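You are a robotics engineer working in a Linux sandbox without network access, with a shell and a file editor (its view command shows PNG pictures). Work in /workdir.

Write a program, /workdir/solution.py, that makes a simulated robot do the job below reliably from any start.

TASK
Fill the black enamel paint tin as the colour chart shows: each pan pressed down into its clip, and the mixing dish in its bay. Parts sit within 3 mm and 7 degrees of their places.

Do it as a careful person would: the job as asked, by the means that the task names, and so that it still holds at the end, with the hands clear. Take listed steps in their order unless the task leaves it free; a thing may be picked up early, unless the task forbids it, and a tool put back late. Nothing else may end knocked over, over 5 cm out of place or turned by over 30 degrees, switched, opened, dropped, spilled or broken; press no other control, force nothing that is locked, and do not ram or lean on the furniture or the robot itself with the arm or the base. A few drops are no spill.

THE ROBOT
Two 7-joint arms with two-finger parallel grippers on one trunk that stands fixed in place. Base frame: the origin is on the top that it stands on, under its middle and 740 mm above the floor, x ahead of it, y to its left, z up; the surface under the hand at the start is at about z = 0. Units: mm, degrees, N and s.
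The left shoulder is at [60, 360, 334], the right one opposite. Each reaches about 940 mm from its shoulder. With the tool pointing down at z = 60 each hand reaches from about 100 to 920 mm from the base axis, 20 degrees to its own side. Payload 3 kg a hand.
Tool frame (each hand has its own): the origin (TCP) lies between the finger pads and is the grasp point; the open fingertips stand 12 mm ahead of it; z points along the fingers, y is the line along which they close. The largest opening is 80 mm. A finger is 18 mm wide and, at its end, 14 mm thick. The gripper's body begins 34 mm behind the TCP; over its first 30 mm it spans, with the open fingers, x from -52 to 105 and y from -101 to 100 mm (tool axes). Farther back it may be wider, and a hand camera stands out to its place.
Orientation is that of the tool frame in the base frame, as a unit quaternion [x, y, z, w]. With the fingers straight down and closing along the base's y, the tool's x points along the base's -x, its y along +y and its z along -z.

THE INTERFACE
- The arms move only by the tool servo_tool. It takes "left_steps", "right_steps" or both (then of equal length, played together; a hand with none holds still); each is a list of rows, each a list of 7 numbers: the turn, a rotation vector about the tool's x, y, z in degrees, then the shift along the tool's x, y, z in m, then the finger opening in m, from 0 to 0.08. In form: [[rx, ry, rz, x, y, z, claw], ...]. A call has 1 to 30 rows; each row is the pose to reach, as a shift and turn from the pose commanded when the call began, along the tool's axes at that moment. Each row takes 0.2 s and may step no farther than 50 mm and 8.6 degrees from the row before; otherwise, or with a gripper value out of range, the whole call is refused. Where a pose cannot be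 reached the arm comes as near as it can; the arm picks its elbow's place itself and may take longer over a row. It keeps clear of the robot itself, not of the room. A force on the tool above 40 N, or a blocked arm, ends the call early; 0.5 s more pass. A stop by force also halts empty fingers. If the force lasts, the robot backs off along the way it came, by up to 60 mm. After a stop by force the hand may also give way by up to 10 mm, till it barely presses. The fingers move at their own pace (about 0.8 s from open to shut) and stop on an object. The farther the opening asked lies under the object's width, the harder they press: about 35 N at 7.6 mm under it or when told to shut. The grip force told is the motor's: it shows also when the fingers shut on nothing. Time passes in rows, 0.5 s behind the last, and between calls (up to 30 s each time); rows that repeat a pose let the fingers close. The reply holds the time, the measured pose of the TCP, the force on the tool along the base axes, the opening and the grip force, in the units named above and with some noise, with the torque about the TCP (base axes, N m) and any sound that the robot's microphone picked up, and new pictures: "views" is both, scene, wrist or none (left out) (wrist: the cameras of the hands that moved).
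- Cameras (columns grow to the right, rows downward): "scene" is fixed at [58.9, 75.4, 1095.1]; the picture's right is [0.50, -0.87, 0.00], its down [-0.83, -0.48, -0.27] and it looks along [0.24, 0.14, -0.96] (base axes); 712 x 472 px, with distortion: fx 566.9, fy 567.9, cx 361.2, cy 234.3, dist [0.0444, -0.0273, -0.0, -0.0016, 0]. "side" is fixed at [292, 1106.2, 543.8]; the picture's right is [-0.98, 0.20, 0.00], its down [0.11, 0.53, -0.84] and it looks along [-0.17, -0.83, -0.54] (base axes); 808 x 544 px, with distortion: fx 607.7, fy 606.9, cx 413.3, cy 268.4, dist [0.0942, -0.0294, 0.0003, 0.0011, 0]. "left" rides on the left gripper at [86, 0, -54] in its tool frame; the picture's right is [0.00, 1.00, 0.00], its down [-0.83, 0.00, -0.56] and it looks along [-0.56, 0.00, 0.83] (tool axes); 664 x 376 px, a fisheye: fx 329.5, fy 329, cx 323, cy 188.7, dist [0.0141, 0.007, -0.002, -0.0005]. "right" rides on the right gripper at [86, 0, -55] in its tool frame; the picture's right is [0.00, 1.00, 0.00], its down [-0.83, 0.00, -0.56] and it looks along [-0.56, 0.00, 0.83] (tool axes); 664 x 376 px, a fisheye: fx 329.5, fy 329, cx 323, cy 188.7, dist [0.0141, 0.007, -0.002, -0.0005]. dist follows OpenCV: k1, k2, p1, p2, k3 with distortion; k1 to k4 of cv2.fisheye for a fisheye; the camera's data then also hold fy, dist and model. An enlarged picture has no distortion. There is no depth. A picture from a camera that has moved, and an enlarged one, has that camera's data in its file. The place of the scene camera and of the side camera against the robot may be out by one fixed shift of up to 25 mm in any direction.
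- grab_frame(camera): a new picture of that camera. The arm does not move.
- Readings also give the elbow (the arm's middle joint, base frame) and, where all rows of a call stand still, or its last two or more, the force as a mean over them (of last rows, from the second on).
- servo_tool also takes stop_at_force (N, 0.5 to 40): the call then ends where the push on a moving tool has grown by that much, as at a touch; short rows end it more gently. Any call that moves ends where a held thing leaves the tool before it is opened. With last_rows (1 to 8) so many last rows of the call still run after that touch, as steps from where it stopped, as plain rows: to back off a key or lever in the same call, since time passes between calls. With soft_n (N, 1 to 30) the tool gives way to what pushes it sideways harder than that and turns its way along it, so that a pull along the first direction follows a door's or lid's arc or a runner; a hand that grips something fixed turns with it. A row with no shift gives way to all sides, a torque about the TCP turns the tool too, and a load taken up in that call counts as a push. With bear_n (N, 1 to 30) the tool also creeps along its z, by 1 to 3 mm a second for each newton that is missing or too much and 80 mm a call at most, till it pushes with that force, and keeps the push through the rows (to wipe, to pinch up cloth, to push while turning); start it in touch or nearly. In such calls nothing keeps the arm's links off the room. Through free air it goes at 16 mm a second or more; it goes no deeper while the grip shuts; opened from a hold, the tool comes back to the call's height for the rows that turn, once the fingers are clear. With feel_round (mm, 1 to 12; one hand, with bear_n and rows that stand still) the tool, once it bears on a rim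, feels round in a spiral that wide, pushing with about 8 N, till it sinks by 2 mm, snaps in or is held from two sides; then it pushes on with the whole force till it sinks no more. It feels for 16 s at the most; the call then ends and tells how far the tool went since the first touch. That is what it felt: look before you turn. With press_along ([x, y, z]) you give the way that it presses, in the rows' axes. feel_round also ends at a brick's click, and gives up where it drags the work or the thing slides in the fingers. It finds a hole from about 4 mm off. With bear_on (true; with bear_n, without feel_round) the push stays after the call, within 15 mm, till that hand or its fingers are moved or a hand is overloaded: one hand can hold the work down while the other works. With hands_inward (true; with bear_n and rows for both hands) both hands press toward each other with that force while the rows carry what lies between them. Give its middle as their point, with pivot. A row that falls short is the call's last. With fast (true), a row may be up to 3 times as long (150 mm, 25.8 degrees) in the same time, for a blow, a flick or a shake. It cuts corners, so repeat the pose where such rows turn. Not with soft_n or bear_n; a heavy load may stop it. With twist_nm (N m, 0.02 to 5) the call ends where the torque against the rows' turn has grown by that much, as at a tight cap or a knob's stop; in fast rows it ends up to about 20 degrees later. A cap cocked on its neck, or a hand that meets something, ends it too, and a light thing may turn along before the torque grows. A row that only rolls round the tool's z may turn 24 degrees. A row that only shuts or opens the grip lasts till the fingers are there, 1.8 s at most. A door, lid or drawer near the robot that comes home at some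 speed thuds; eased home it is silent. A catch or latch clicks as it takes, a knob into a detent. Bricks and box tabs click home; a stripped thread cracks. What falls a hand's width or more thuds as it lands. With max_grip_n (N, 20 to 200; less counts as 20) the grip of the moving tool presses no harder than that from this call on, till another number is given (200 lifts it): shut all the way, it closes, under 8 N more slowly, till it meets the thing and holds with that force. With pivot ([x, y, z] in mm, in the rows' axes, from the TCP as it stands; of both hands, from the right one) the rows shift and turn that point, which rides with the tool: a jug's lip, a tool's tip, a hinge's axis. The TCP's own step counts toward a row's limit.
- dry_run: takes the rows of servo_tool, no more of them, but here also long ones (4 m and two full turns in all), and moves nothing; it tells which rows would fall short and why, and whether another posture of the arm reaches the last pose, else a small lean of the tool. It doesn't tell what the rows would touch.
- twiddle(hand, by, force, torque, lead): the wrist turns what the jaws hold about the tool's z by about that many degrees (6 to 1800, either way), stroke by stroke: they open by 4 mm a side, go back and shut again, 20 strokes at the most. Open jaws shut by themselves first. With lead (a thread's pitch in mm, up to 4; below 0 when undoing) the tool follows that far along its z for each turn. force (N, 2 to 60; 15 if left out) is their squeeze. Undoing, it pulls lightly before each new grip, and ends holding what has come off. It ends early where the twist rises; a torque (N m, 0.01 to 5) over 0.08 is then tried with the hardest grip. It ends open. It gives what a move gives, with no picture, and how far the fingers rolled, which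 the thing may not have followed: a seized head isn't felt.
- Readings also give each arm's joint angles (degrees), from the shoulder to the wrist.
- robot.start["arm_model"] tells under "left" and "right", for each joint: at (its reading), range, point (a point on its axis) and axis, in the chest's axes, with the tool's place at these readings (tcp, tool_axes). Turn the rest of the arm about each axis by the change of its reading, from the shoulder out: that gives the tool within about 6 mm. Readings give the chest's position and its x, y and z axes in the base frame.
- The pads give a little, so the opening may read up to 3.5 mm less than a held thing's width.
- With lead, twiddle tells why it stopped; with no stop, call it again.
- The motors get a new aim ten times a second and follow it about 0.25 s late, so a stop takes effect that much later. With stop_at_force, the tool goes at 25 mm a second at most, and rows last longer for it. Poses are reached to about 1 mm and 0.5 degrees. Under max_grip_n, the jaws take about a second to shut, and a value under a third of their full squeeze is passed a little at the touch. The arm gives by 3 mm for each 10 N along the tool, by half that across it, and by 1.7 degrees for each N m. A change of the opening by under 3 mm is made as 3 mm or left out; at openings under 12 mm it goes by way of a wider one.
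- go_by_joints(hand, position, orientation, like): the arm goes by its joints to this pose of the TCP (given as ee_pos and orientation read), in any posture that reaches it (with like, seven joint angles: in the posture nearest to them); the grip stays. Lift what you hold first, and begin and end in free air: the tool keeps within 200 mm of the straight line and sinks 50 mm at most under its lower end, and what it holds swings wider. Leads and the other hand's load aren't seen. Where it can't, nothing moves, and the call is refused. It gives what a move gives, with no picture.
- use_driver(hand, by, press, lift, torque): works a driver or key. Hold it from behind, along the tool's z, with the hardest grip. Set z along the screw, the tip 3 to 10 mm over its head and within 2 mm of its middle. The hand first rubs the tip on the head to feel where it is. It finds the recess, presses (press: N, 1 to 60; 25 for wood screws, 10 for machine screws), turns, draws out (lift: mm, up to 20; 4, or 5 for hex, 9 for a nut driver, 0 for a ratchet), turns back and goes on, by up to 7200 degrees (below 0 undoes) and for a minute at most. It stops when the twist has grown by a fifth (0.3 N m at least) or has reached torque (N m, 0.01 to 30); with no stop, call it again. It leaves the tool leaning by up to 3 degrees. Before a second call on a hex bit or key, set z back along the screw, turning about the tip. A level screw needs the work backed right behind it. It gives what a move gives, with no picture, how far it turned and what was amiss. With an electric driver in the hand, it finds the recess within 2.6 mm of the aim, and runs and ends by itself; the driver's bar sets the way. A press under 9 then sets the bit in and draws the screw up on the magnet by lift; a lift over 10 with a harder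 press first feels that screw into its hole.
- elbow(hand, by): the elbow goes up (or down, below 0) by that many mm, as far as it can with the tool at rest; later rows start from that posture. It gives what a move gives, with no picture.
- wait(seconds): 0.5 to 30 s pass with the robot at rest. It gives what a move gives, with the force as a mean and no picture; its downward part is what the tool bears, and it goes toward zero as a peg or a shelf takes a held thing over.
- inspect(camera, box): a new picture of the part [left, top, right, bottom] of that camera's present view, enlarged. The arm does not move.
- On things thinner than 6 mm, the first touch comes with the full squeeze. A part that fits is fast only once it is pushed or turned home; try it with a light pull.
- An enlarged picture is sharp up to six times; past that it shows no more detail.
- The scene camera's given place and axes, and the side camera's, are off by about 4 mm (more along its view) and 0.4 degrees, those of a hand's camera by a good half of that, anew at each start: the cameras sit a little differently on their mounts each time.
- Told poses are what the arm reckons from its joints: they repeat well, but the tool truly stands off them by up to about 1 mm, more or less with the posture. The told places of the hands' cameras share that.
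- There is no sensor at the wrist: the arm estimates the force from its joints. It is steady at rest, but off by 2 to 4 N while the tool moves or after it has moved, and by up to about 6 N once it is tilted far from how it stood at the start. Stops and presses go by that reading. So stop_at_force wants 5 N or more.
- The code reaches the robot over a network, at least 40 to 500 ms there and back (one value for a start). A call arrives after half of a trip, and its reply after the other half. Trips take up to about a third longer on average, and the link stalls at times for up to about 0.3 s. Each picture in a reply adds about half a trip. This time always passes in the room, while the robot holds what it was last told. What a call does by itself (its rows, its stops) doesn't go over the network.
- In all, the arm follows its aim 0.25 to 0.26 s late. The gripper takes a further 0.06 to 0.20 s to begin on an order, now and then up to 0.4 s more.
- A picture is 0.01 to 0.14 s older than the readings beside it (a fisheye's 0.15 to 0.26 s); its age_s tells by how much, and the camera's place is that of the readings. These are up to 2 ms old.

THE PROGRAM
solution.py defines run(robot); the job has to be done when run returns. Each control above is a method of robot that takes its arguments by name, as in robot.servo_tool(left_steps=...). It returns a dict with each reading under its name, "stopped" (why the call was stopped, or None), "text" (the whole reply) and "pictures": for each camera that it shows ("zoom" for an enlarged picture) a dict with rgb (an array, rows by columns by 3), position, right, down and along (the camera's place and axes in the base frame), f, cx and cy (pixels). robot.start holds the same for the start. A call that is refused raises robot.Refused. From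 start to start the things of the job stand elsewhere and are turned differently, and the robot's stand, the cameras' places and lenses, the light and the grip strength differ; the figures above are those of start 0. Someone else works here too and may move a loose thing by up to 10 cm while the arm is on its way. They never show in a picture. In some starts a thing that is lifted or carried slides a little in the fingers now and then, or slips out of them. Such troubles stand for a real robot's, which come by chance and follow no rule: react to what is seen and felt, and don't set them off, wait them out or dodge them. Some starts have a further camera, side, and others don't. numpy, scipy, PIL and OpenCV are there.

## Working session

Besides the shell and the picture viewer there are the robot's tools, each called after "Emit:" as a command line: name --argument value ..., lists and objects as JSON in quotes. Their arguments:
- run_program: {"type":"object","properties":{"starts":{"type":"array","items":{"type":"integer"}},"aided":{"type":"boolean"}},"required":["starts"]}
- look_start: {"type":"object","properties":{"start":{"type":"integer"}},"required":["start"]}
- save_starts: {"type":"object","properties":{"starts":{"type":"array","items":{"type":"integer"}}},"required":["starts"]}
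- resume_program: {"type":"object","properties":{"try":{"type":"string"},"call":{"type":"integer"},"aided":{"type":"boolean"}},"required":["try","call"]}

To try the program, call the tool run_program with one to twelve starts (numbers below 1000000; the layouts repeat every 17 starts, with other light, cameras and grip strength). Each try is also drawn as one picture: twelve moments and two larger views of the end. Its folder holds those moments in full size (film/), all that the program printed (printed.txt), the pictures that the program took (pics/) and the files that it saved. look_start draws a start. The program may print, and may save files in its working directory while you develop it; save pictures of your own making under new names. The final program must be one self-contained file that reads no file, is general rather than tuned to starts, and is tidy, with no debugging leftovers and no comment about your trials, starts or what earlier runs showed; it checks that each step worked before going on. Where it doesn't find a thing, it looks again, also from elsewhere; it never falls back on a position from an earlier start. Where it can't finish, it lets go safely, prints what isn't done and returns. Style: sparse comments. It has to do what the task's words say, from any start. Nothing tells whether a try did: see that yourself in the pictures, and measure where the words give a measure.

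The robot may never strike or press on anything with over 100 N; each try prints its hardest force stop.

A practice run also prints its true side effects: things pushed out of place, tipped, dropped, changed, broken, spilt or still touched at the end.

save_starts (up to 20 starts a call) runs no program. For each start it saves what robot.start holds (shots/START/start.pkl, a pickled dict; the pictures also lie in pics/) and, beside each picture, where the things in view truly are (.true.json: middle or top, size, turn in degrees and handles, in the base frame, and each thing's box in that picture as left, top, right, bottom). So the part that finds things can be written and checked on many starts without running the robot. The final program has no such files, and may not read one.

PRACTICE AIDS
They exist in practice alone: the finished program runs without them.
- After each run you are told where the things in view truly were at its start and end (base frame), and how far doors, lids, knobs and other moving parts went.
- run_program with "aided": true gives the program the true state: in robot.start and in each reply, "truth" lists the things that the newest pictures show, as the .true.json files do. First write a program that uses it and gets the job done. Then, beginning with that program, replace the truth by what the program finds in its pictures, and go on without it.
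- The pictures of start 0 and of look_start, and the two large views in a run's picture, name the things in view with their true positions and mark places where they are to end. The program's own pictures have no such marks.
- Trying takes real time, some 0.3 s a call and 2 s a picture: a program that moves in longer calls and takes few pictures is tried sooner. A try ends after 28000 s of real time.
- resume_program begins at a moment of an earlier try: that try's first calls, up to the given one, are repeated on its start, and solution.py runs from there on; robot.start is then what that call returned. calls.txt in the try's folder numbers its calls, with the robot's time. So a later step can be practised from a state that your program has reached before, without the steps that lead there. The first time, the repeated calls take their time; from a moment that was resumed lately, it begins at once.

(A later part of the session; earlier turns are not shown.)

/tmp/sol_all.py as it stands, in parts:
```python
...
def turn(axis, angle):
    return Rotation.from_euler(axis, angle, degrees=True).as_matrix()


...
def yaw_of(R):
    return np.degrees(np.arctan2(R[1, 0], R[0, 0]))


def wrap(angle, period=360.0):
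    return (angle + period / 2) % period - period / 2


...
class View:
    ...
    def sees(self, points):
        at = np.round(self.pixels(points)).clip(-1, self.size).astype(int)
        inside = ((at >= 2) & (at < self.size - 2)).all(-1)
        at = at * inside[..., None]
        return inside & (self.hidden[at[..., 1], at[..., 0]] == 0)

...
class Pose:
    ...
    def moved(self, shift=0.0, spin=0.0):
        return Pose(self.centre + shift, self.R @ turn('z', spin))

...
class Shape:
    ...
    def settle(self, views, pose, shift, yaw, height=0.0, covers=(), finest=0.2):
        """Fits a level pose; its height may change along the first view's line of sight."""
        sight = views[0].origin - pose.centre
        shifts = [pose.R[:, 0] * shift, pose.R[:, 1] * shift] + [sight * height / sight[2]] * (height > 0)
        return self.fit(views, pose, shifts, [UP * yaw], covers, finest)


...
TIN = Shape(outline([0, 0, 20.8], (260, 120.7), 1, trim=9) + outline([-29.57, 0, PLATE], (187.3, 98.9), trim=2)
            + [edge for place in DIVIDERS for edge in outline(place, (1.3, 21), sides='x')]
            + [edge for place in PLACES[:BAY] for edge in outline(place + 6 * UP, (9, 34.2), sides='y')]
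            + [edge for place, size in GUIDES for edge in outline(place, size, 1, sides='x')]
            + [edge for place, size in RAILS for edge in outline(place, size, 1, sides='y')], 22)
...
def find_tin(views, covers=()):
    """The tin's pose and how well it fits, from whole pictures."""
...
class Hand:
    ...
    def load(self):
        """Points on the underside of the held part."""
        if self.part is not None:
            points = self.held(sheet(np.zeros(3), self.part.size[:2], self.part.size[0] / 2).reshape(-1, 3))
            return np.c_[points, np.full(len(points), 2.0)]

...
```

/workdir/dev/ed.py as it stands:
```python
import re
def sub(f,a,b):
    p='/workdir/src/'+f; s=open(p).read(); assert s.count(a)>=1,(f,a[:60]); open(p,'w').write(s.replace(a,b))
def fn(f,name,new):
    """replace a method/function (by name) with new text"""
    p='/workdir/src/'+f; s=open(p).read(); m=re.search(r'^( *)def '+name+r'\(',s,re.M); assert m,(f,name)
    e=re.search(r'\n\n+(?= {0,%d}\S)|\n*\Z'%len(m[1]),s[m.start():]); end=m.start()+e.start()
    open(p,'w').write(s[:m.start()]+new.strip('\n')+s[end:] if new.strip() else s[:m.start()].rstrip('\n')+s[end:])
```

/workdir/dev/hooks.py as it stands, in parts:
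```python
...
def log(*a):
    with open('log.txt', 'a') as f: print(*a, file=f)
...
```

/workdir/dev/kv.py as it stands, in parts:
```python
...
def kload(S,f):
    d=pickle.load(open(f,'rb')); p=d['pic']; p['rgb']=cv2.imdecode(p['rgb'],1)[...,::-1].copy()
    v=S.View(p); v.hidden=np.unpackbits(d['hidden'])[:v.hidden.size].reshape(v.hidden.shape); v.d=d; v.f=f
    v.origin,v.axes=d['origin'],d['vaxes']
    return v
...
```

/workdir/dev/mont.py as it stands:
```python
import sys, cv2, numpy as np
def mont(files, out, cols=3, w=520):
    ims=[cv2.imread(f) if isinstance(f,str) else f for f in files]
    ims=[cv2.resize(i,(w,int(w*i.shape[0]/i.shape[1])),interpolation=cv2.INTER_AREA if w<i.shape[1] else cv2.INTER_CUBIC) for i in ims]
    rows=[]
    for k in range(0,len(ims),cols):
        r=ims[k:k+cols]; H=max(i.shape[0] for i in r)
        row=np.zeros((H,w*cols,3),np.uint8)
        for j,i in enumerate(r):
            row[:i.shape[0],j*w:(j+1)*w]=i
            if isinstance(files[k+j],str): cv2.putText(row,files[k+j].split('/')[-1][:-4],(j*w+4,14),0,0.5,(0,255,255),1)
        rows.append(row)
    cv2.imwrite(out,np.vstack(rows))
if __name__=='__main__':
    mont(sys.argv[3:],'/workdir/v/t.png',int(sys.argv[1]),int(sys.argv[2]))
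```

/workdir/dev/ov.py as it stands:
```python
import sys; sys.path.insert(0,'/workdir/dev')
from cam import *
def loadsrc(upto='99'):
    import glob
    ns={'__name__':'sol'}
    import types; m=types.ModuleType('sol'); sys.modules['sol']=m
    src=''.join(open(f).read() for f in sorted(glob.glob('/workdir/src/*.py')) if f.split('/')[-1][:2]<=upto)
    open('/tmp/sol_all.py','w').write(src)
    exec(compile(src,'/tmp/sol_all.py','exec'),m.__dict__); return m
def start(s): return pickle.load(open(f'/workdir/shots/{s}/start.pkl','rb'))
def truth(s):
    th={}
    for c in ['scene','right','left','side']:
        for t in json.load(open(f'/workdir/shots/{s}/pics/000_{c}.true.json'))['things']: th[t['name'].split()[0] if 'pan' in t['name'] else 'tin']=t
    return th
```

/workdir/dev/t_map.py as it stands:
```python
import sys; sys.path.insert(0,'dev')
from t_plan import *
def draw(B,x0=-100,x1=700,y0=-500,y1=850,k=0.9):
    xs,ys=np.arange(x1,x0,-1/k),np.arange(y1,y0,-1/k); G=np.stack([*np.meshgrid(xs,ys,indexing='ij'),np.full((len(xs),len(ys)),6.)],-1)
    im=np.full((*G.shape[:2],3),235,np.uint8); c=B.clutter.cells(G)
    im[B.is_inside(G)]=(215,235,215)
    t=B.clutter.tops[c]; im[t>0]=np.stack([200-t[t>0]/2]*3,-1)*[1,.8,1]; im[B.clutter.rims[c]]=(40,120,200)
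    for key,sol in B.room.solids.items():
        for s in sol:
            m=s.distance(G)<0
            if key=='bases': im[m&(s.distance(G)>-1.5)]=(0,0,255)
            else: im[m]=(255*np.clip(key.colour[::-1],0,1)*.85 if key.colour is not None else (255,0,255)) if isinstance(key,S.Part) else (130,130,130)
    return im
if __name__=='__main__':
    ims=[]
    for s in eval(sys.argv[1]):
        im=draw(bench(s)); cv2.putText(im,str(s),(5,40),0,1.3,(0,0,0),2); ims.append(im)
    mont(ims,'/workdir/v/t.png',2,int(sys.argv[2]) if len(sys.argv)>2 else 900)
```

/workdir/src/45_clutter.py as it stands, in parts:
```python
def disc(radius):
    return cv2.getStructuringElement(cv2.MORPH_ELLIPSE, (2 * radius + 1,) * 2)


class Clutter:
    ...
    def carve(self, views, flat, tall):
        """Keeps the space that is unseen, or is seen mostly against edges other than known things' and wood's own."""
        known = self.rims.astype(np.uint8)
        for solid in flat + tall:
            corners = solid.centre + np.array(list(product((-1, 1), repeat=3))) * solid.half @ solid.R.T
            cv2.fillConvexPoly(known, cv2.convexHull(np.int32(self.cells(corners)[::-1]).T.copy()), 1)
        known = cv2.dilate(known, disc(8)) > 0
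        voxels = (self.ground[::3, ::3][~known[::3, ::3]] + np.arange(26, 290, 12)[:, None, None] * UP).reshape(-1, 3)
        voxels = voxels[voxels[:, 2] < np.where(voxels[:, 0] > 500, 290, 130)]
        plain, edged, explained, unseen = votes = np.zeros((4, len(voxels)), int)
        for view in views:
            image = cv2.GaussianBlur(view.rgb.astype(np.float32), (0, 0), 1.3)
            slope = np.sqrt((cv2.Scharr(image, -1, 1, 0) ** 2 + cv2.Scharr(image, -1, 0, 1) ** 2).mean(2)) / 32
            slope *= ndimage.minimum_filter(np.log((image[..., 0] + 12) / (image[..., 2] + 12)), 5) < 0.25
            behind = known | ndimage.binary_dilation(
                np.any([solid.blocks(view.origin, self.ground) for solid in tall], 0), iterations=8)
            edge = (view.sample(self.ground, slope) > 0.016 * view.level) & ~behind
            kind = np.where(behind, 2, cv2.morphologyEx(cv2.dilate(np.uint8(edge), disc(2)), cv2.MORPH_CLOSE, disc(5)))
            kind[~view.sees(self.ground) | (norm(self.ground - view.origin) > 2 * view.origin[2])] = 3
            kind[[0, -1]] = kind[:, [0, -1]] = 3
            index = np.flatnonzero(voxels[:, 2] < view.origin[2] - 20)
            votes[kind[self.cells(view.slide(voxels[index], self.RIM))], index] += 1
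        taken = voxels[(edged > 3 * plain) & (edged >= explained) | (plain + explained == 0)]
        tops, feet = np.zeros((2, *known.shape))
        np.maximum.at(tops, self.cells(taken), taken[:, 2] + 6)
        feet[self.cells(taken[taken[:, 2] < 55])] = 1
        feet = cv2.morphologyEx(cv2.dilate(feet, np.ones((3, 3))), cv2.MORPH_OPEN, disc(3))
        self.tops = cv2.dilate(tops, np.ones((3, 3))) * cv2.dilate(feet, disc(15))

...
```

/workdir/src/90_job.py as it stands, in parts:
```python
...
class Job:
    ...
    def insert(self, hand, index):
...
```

View /workdir/v/t.png

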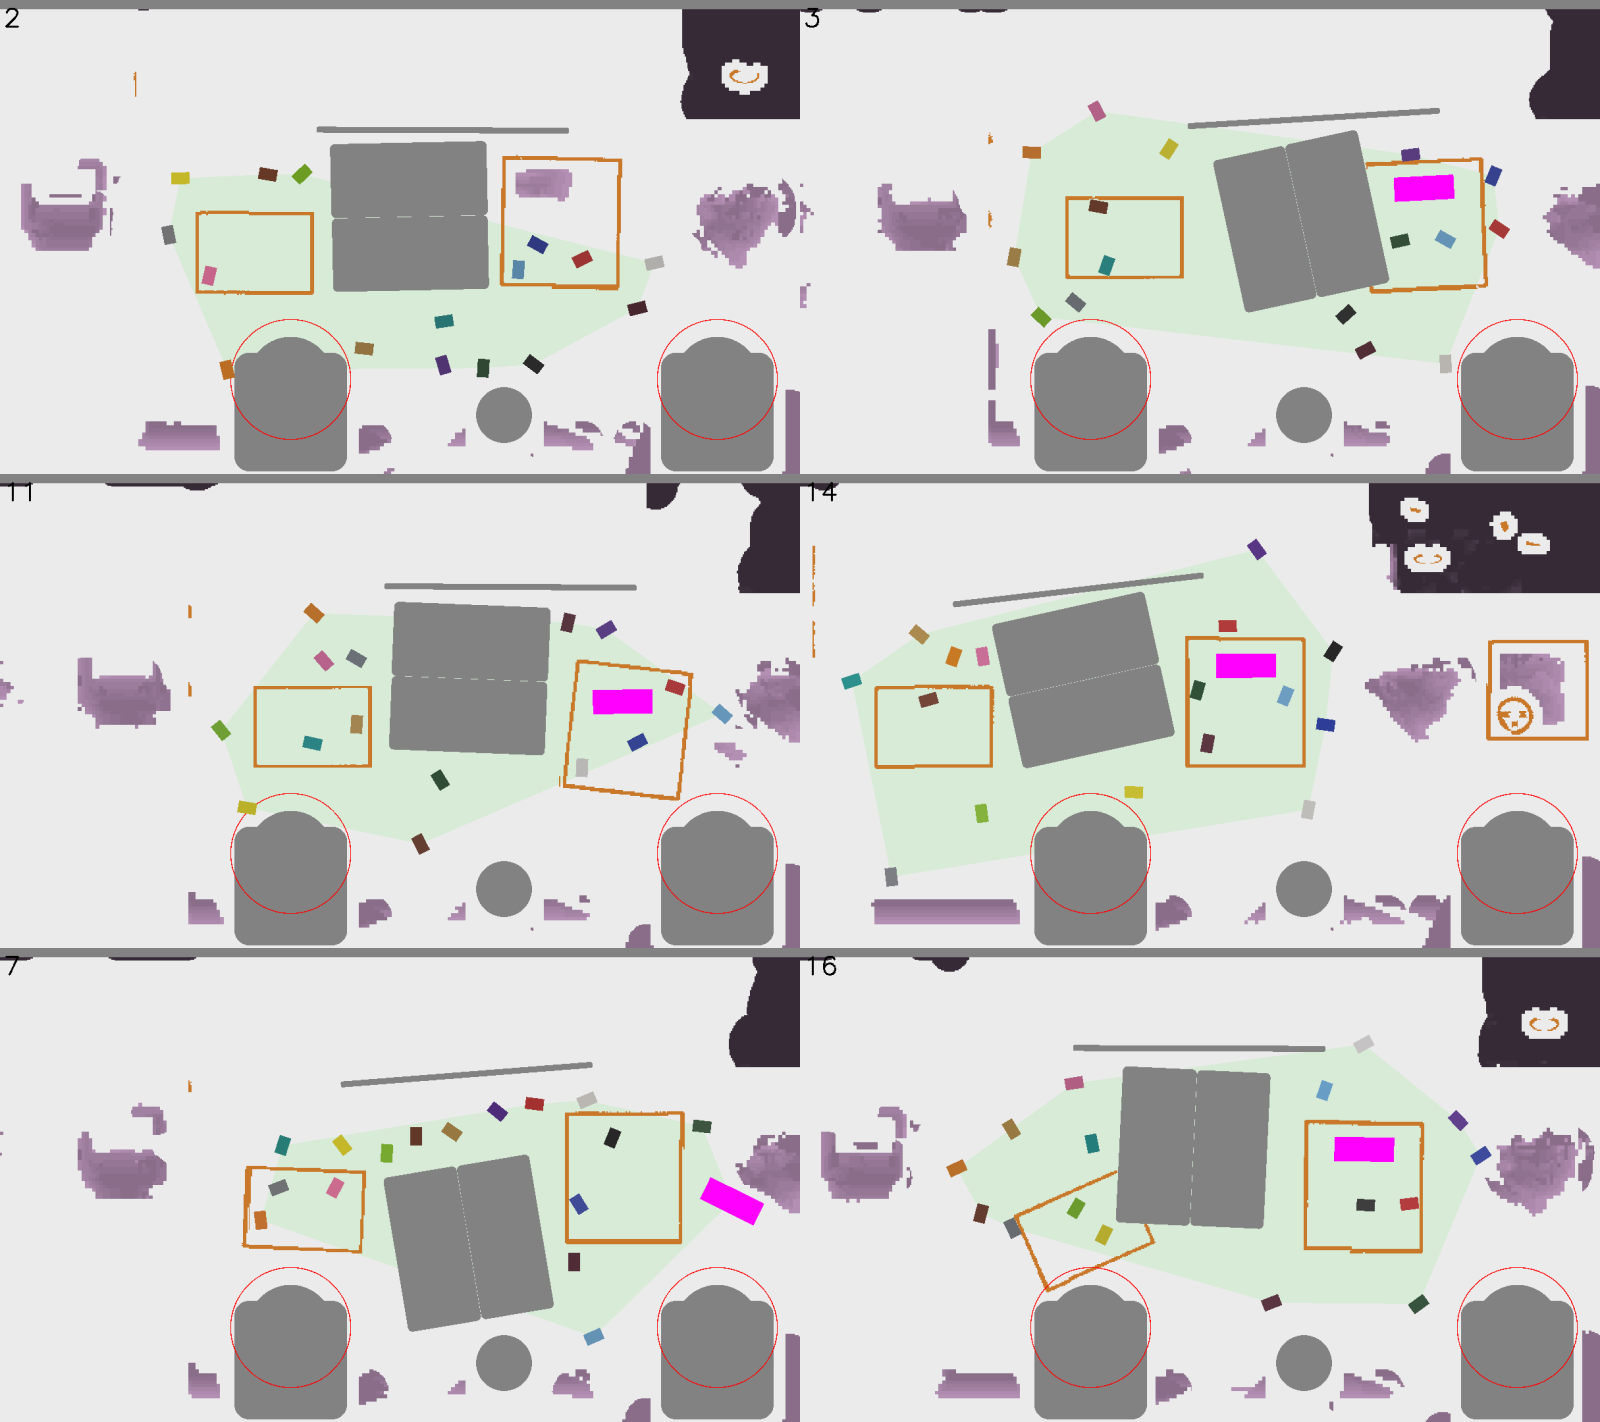

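```bash
cd /workdir && python3 - <<'EOF'
import sys; sys.path.insert(0,'dev')
from ed import *
sub('45_clutter.py',"""            kind = np.where(behind, 2, cv2.morphologyEx(cv2.dilate(np.uint8(edge), disc(2)), cv2.MORPH_CLOSE, disc(5)))
""","""            edge = cv2.morphologyEx(cv2.dilate(np.uint8(edge), disc(2)), cv2.MORPH_CLOSE, disc(5))
            fields, _ = ndimage.label(1 - edge)
            kind = np.where(behind, 2, edge | (np.bincount(fields.ravel()) < 5000)[fields])
""")
EOF
time python3 dev/t_study.py | cut -c1-100 >/dev/null && python3 dev/t_map.py "(2,3,11,14,7,16,0,9)" 700
```

```text
real	2m42.772s
user	4m59.736s
sys	0m5.858s
```

View /workdir/v/t.png

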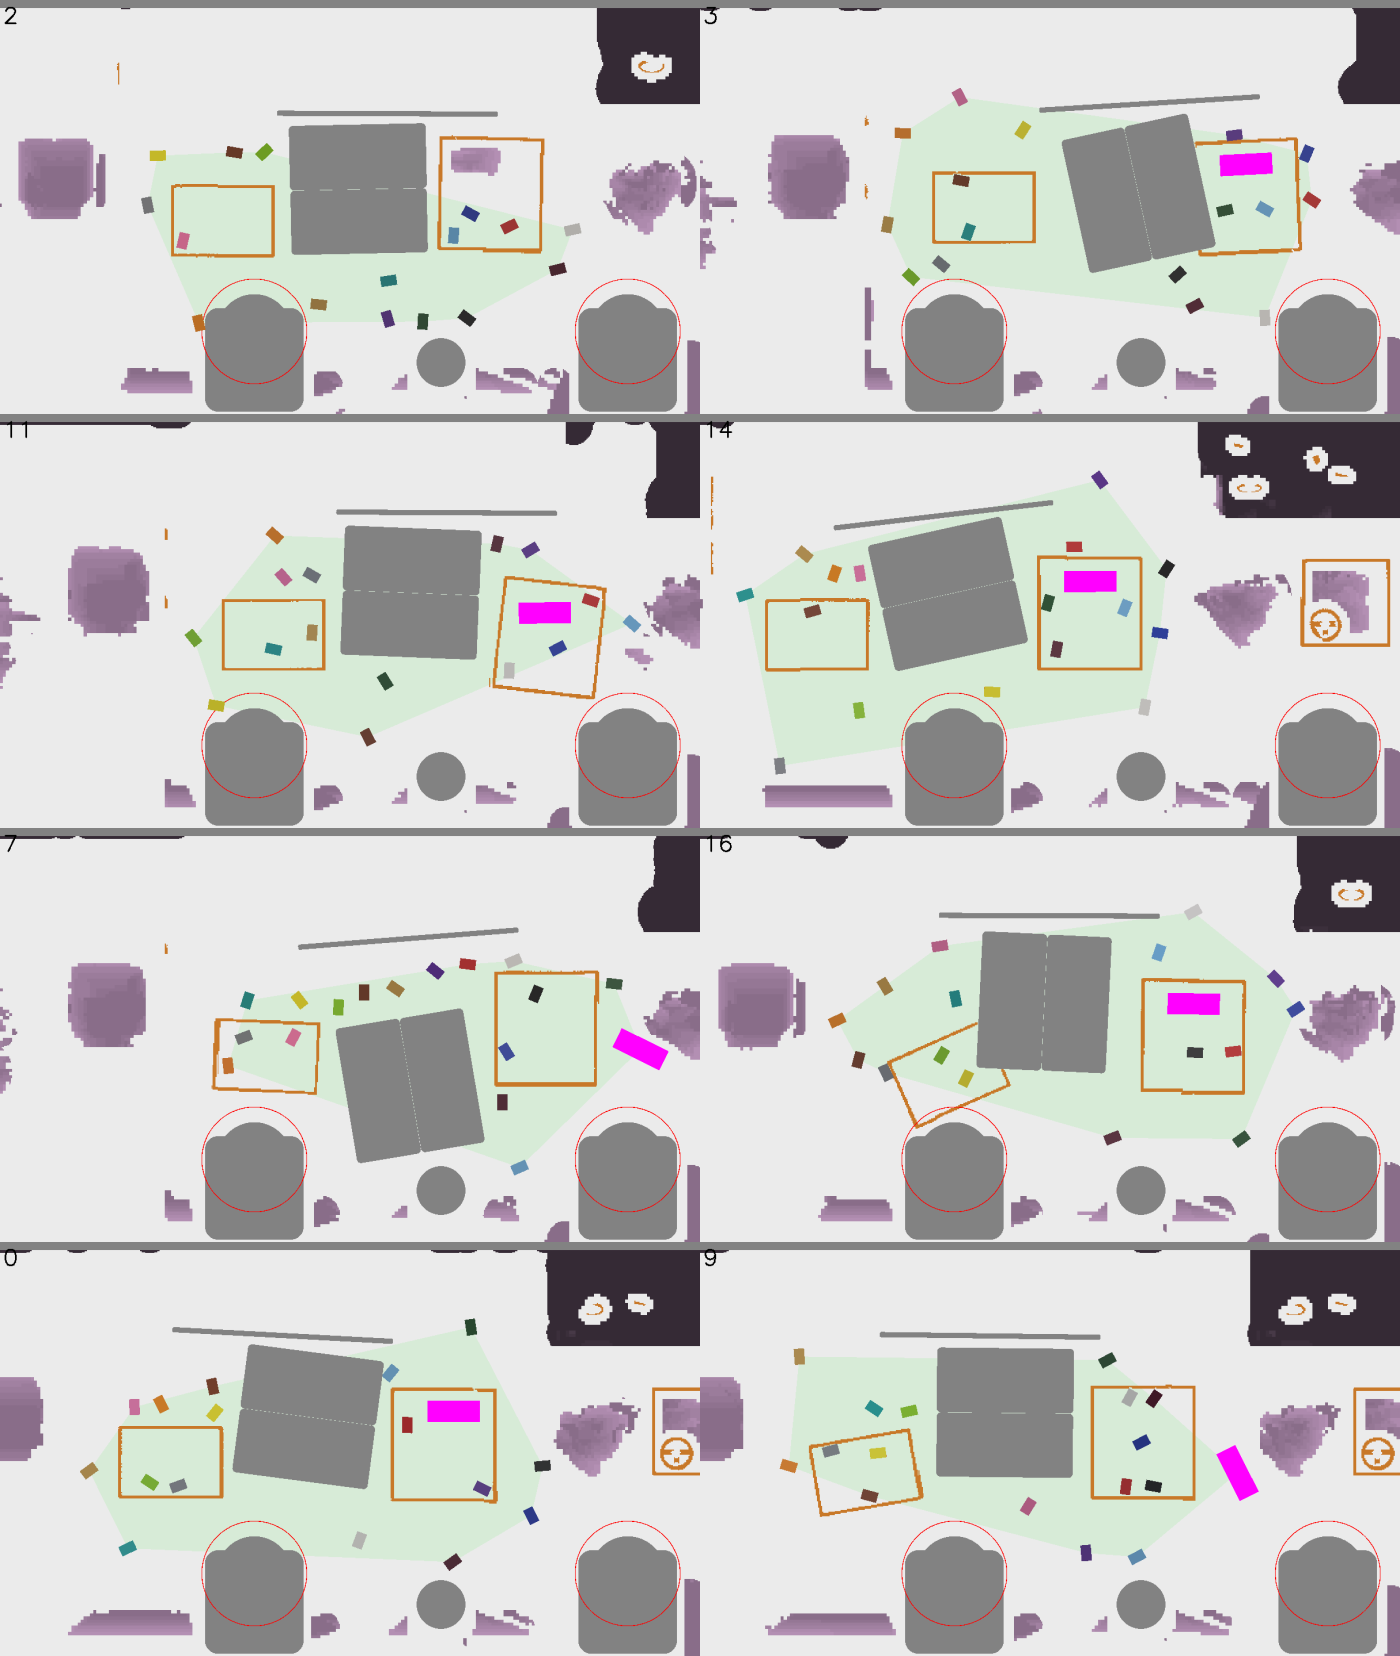

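```bash
cd /workdir
cat > /tmp/t3.py <<'EOF'
import sys,time; sys.path.insert(0,'dev')
from kv import *
np.set_printoptions(suppress=True,linewidth=200)
S=loadsrc('70')
for run,s in (('014_start0',0),('014_start6',6),('014_start9',9),('014_start14',14)):
    t=truth(s)['tin']; tin=S.Pose(np.array([*t['centre'][:2],0.]),S.turn('z',t.get('turn',t.get('yaw',0))))
    fs=sorted(glob.glob(f'runs/{run}/k*.pkl'))[36:]; n=0
    for f,g in list(zip(fs,fs[1:]))[::-1]:
        d=pickle.load(open(f,'rb'))
        if d['pic'].get('model')!='fisheye': continue
        v,z=kload(S,f),kload(S,g)
        vis=v.sees(tin(S.TIN.middle)).mean(); zv=z.sees(tin(S.TIN.middle)).mean()
        p,m=S.TIN.settle([v],tin,4,1.5,finest=.5); pz,mz=S.TIN.settle([z],tin,4,1.5,finest=.5)
        w=[S.TIN.settle([z],tin.moved(np.array([*sh,0.])),4,1.5,finest=.5)[1].mean() for sh in ((8,0),(0,11),(0,22),(25,10),(50,3),(-40,60))]
        t0=time.time(); sc,fp=S.find_tin([v])
        print(run[4:],f[-8:-4],'vis',round(vis,2),round(zv,2),'local',m.mean().round(2),mz.mean().round(2),'wrong',np.round(w,2),'global',round(sc,2),fp and (fp.centre-tin.centre).round(),fp and round(S.wrap(S.yaw_of(fp.R)-S.yaw_of(tin.R))),round(time.time()-t0,1))
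        n+=1
        if n==4: break
EOF
python3 -c "
import sys; sys.path.insert(0,'dev')
from ov import *
print(truth(0)['tin'])"; python3 /tmp/t3.py
```

```text
{'name': 'black enamel paint tin', 'centre': [301.0, 264.0, 11.0], 'size': [264.0, 124.0, 21.0], 'yaw': -97.0, 'tilt': 0, 'foot_top_z': [0.0, 21.0], 'box': [254, 226, 348, 331]}
start0 k106 vis 1.0 1.0 local 0.64 0.69 wrong [0.48 0.42 0.58 0.25 0.25 0.27] global 0.65 [-1.  0.  1.] 0 0.7
start0 k075 vis 1.0 0.89 local 0.58 0.67 wrong [0.43 0.35 0.55 0.25 0.18 0.19] global 0.59 [-1. -1.  1.] -1 0.7
start0 k062 vis 1.0 0.9 local 0.56 0.67 wrong [0.43 0.33 0.53 0.24 0.18 0.12] global 0.57 [-1. -1.  1.] -1 0.6
start6 k115 vis 0.72 0.0 local 0.5 0.0 wrong [0.   0.   0.   0.   0.   0.04] global 0.21 [-39. 187.   3.] 105 0.7
start6 k112 vis 0.74 0.0 local 0.5 0.0 wrong [0.   0.   0.   0.   0.   0.03] global 0.4 [-3. -2.  1.] 0 0.5
start6 k106 vis 0.97 0.86 local 0.6 0.67 wrong [0.56 0.4  0.25 0.27 0.28 0.16] global 0.58 [-1. -1.  2.] 0 0.6
start6 k098 vis 0.76 0.0 local 0.51 0.0 wrong [0.   0.   0.   0.   0.   0.04] global 0.41 [-4. -1.  1.] -1 0.5
start9 k284 vis 0.0 0.0 local 0.0 0.0 wrong [0. 0. 0. 0. 0. 0.] global 0.17 [ -13. -311.    0.] -89 0.4
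start9 k281 vis 0.58 0.7 local 0.65 0.65 wrong [0.46 0.53 0.5  0.18 0.28 0.18] global 0.37 [-1.  1. -0.] 0 0.5
start9 k279 vis 0.94 0.84 local 0.53 0.67 wrong [0.45 0.37 0.56 0.21 0.41 0.16] global 0.51 [-2. -1.  0.] 0 0.7
start9 k277 vis 0.37 0.12 local 0.62 0.71 wrong [0.61 0.53 0.47 0.21 0.   0.2 ] global 0.29 [72. 73.  2.] -89 0.5
start14 k115 vis 0.69 0.45 local 0.62 0.7 wrong [0.52 0.61 0.58 0.26 0.12 0.16] global 0.4 [-1. -0.  0.] 0 0.5
start14 k112 vis 0.95 0.63 local 0.62 0.65 wrong [0.44 0.55 0.53 0.32 0.34 0.17] global 0.58 [-1. -0.  0.] 0 0.6
start14 k108 vis 0.84 0.61 local 0.62 0.65 wrong [0.44 0.58 0.57 0.28 0.34 0.18] global 0.52 [-1.  1.  1.] 0 0.6
start14 k105 vis 0.78 0.66 local 0.63 0.68 wrong [0.51 0.55 0.52 0.31 0.24 0.17] global 0.48 [-0.  0.  1.] 0 0.5
```

```bash
cd /workdir && python3 - <<'EOF'
import re,numpy as np
np.set_printoptions(linewidth=220,suppress=True)
for r in (0,6,9,14):
    T=[];H=[];Sg=[]
    for l in open(f'runs/014_start{r}/log.txt'):
        n=[float(x) for x in re.findall(r'-?\d+\.?\d*',l.replace('float64',''))]
        if l.startswith('tin ['): T.append(n)
        elif l.startswith('tin '): T.append([n[1],n[2],0,n[4],0,1])
        elif l.startswith('held'): H.append(n)
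        elif l.startswith('sight'): Sg.append(n)
    T=np.array(T); d=np.diff(T,axis=0)
    print(r,'shift max',np.sort(np.hypot(d[:,0],d[:,1]))[-4:].round(1),'yaw',np.sort(abs(d[:,3]))[-3:].round(1),'met low',np.sort(T[:,5])[:4],'n low',np.sort(T[1:,4])[:3])
    H=np.array(H); print('   held near met',np.sort(H[:,4])[:5],'gain',np.sort(H[:,9]-H[:,4])[-5:].round(2),'near mean',H[:,:4].mean(0).round(1),H[:,:4].std(0).round(1))
    Sg=np.array(Sg); print('   sight met',np.sort(Sg[:,8])[:8],'n',np.sort(Sg[:,7])[:6])
EOF
sed -n 355,366p runs/014_start9/log.txt | cut -c1-110;sed -n 574,590p runs/014_start9/log.txt | cut -c1-110
```

```text
0 shift max [1.  1.2 1.3 1.6] yaw [0.5 0.5 0.5] met low [0.49 0.51 0.53 0.54] n low [21. 21. 22.]
   held near met [0.44 0.49 0.51 0.52 0.54] gain [0.   0.01 0.01 0.01 0.04] near mean [-0.6  0.1  1.   0.3] [0.4 0.3 0.7 0.6]
   sight met [0.   0.   0.   0.06 0.63 0.69 0.72 0.77] n [ 1.  1.  1.  2. 20. 20.]
6 shift max [2.5 2.6 3.  3.7] yaw [0.3 0.4 0.7] met low [0.49 0.51 0.51 0.53] n low [22. 30. 30.]
   held near met [0.27 0.48 0.52 0.53 0.55] gain [0.04 0.04 0.04 0.05 0.06] near mean [-0.7  0.2  0.7 -0.1] [0.6 0.3 0.5 0.5]
   sight met [0.24 0.24 0.35 0.47 0.62 0.72 0.75 0.75] n [15. 15. 15. 16. 16. 20.]
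9 shift max [2.3 2.5 3.  3.2] yaw [0.5 0.8 1.1] met low [0.45 0.46 0.48 0.49] n low [25. 27. 28.]
   held near met [0.36 0.43 0.48 0.49 0.53] gain [0.04 0.04 0.04 0.09 0.26] near mean [-0.6  0.   1.2  0.2] [0.6 0.3 0.5 0.9]
   sight met [0.1  0.47 0.62 0.73 0.75 0.76 0.76 0.78] n [ 3.  9. 20. 20. 20. 20.]
14 shift max [1.2 1.7 1.8 1.9] yaw [0.5 0.7 0.8] met low [0.42 0.43 0.45 0.51] n low [24. 25. 29.]
   held near met [0.46 0.53 0.53 0.56 0.56] gain [0.   0.   0.   0.01 0.01] near mean [-0.5  0.1  1.1  0.1] [0.4 0.3 0.3 0.4]
   sight met [0.25 0.26 0.31 0.66 0.72 0.76 0.76 0.77] n [12. 12. 13. 14. 14. 14.]
    409.4 l [202.1 284.7  61.6] w 28.9 F [1.5, -0.4, -0.1]  
    410.2 l [202.1 284.7  61.6] w 28.9 F [1.5, -0.4, -0.2]  
    411.0 l [202.1 284.7  61.6] w 28.9 F [1.5, -0.4, -0.2]  
    413.3 l [283.8 173.9  61.7] w 28.9 F [-0.7, 0.8, -0.8]  
    415.1 l [333.3  93.7  61.3] w 28.9 F [-0.6, 1.5, -0.1]  
    417.1 l [319.6  30.1  61.4] w 28.9 F [0.8, 1.2, -0.1]  
picture 72 left zoom
held [ 0.2 -0.2  0.9] -2.0 0.36 [-1.4  0.2  3.3] 1.3 0.62 SLID
    418.6 l [321.9  29.9  38.1] w 28.9 F [0.2, 0.5, 0.6]  
    421.3 l [321.8  29.9  27.1] w 28.9 F [-0.1, 0.3, 2.1] stopped in row 11 (left hand): the force on the tool
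    422.3 l [321.8  29.9  27.1] w 34.6 F [-0.2, 0.3, 1.8]  
    423.7 l [321.8  30.2  39.1] w 34.6 F [-0.5, 0.2, -1.8]  
    659.6 r [205.3 161.3  61.2] w 28.5 F [-1.2, -2.1, 1.1]  
    661.5 r [334.3 215.8  65. ] w 28.5 F [-0.1, -2.4, -0.2]  
picture 99 right zoom
tin [309.36 264.41   0.  ] -90.54 29 0.68
picture 100 right zoom
held [-0.4 -0.1  1.8] 2.2 0.61 [-2.   0.1  2.7] 1.5 0.7 SLID
    663.6 r [334.  236.2  50.7] w 28.5 F [2.1, -3.5, 1.2]  
    667.7 r [334.2 236.7  32.3] w 28.5 F [2.6, -0.9, 1.4] stopped in row 16 (right hand): the force on the too
seat 6 (0, 0) 8 [ 0.14  0.11 -1.05]
    668.7 r [334.3 236.6  32.2] w 34.6 F [2.7, -1.0, 0.9]  
    669.9 r [334.4 236.5  43.9] w 34.6 F [0.8, -1.4, -0.1]  
    671.1 r [334.3 236.6  43.9] w 15.6 F [0.9, -1.3, 0.2]  
    672.0 r [334.3 237.2  40. ] w 15.6 F [0.2, -2.4, 1.6]  
    675.9 r [334.1 237.6  34.9] w 15.6 F [0.3, -2.8, 2.4] stopped in row 16 (right hand): the force on the too
press [-0.06  0.44 -0.25]
    676.9 r [334.2 237.1  41.2] w 15.6 F [1.0, -1.9, -1.4]  
    678.3 r [333.8 218.   68.6] w 15.6 F [1.7, -0.1, -1.0]  
```

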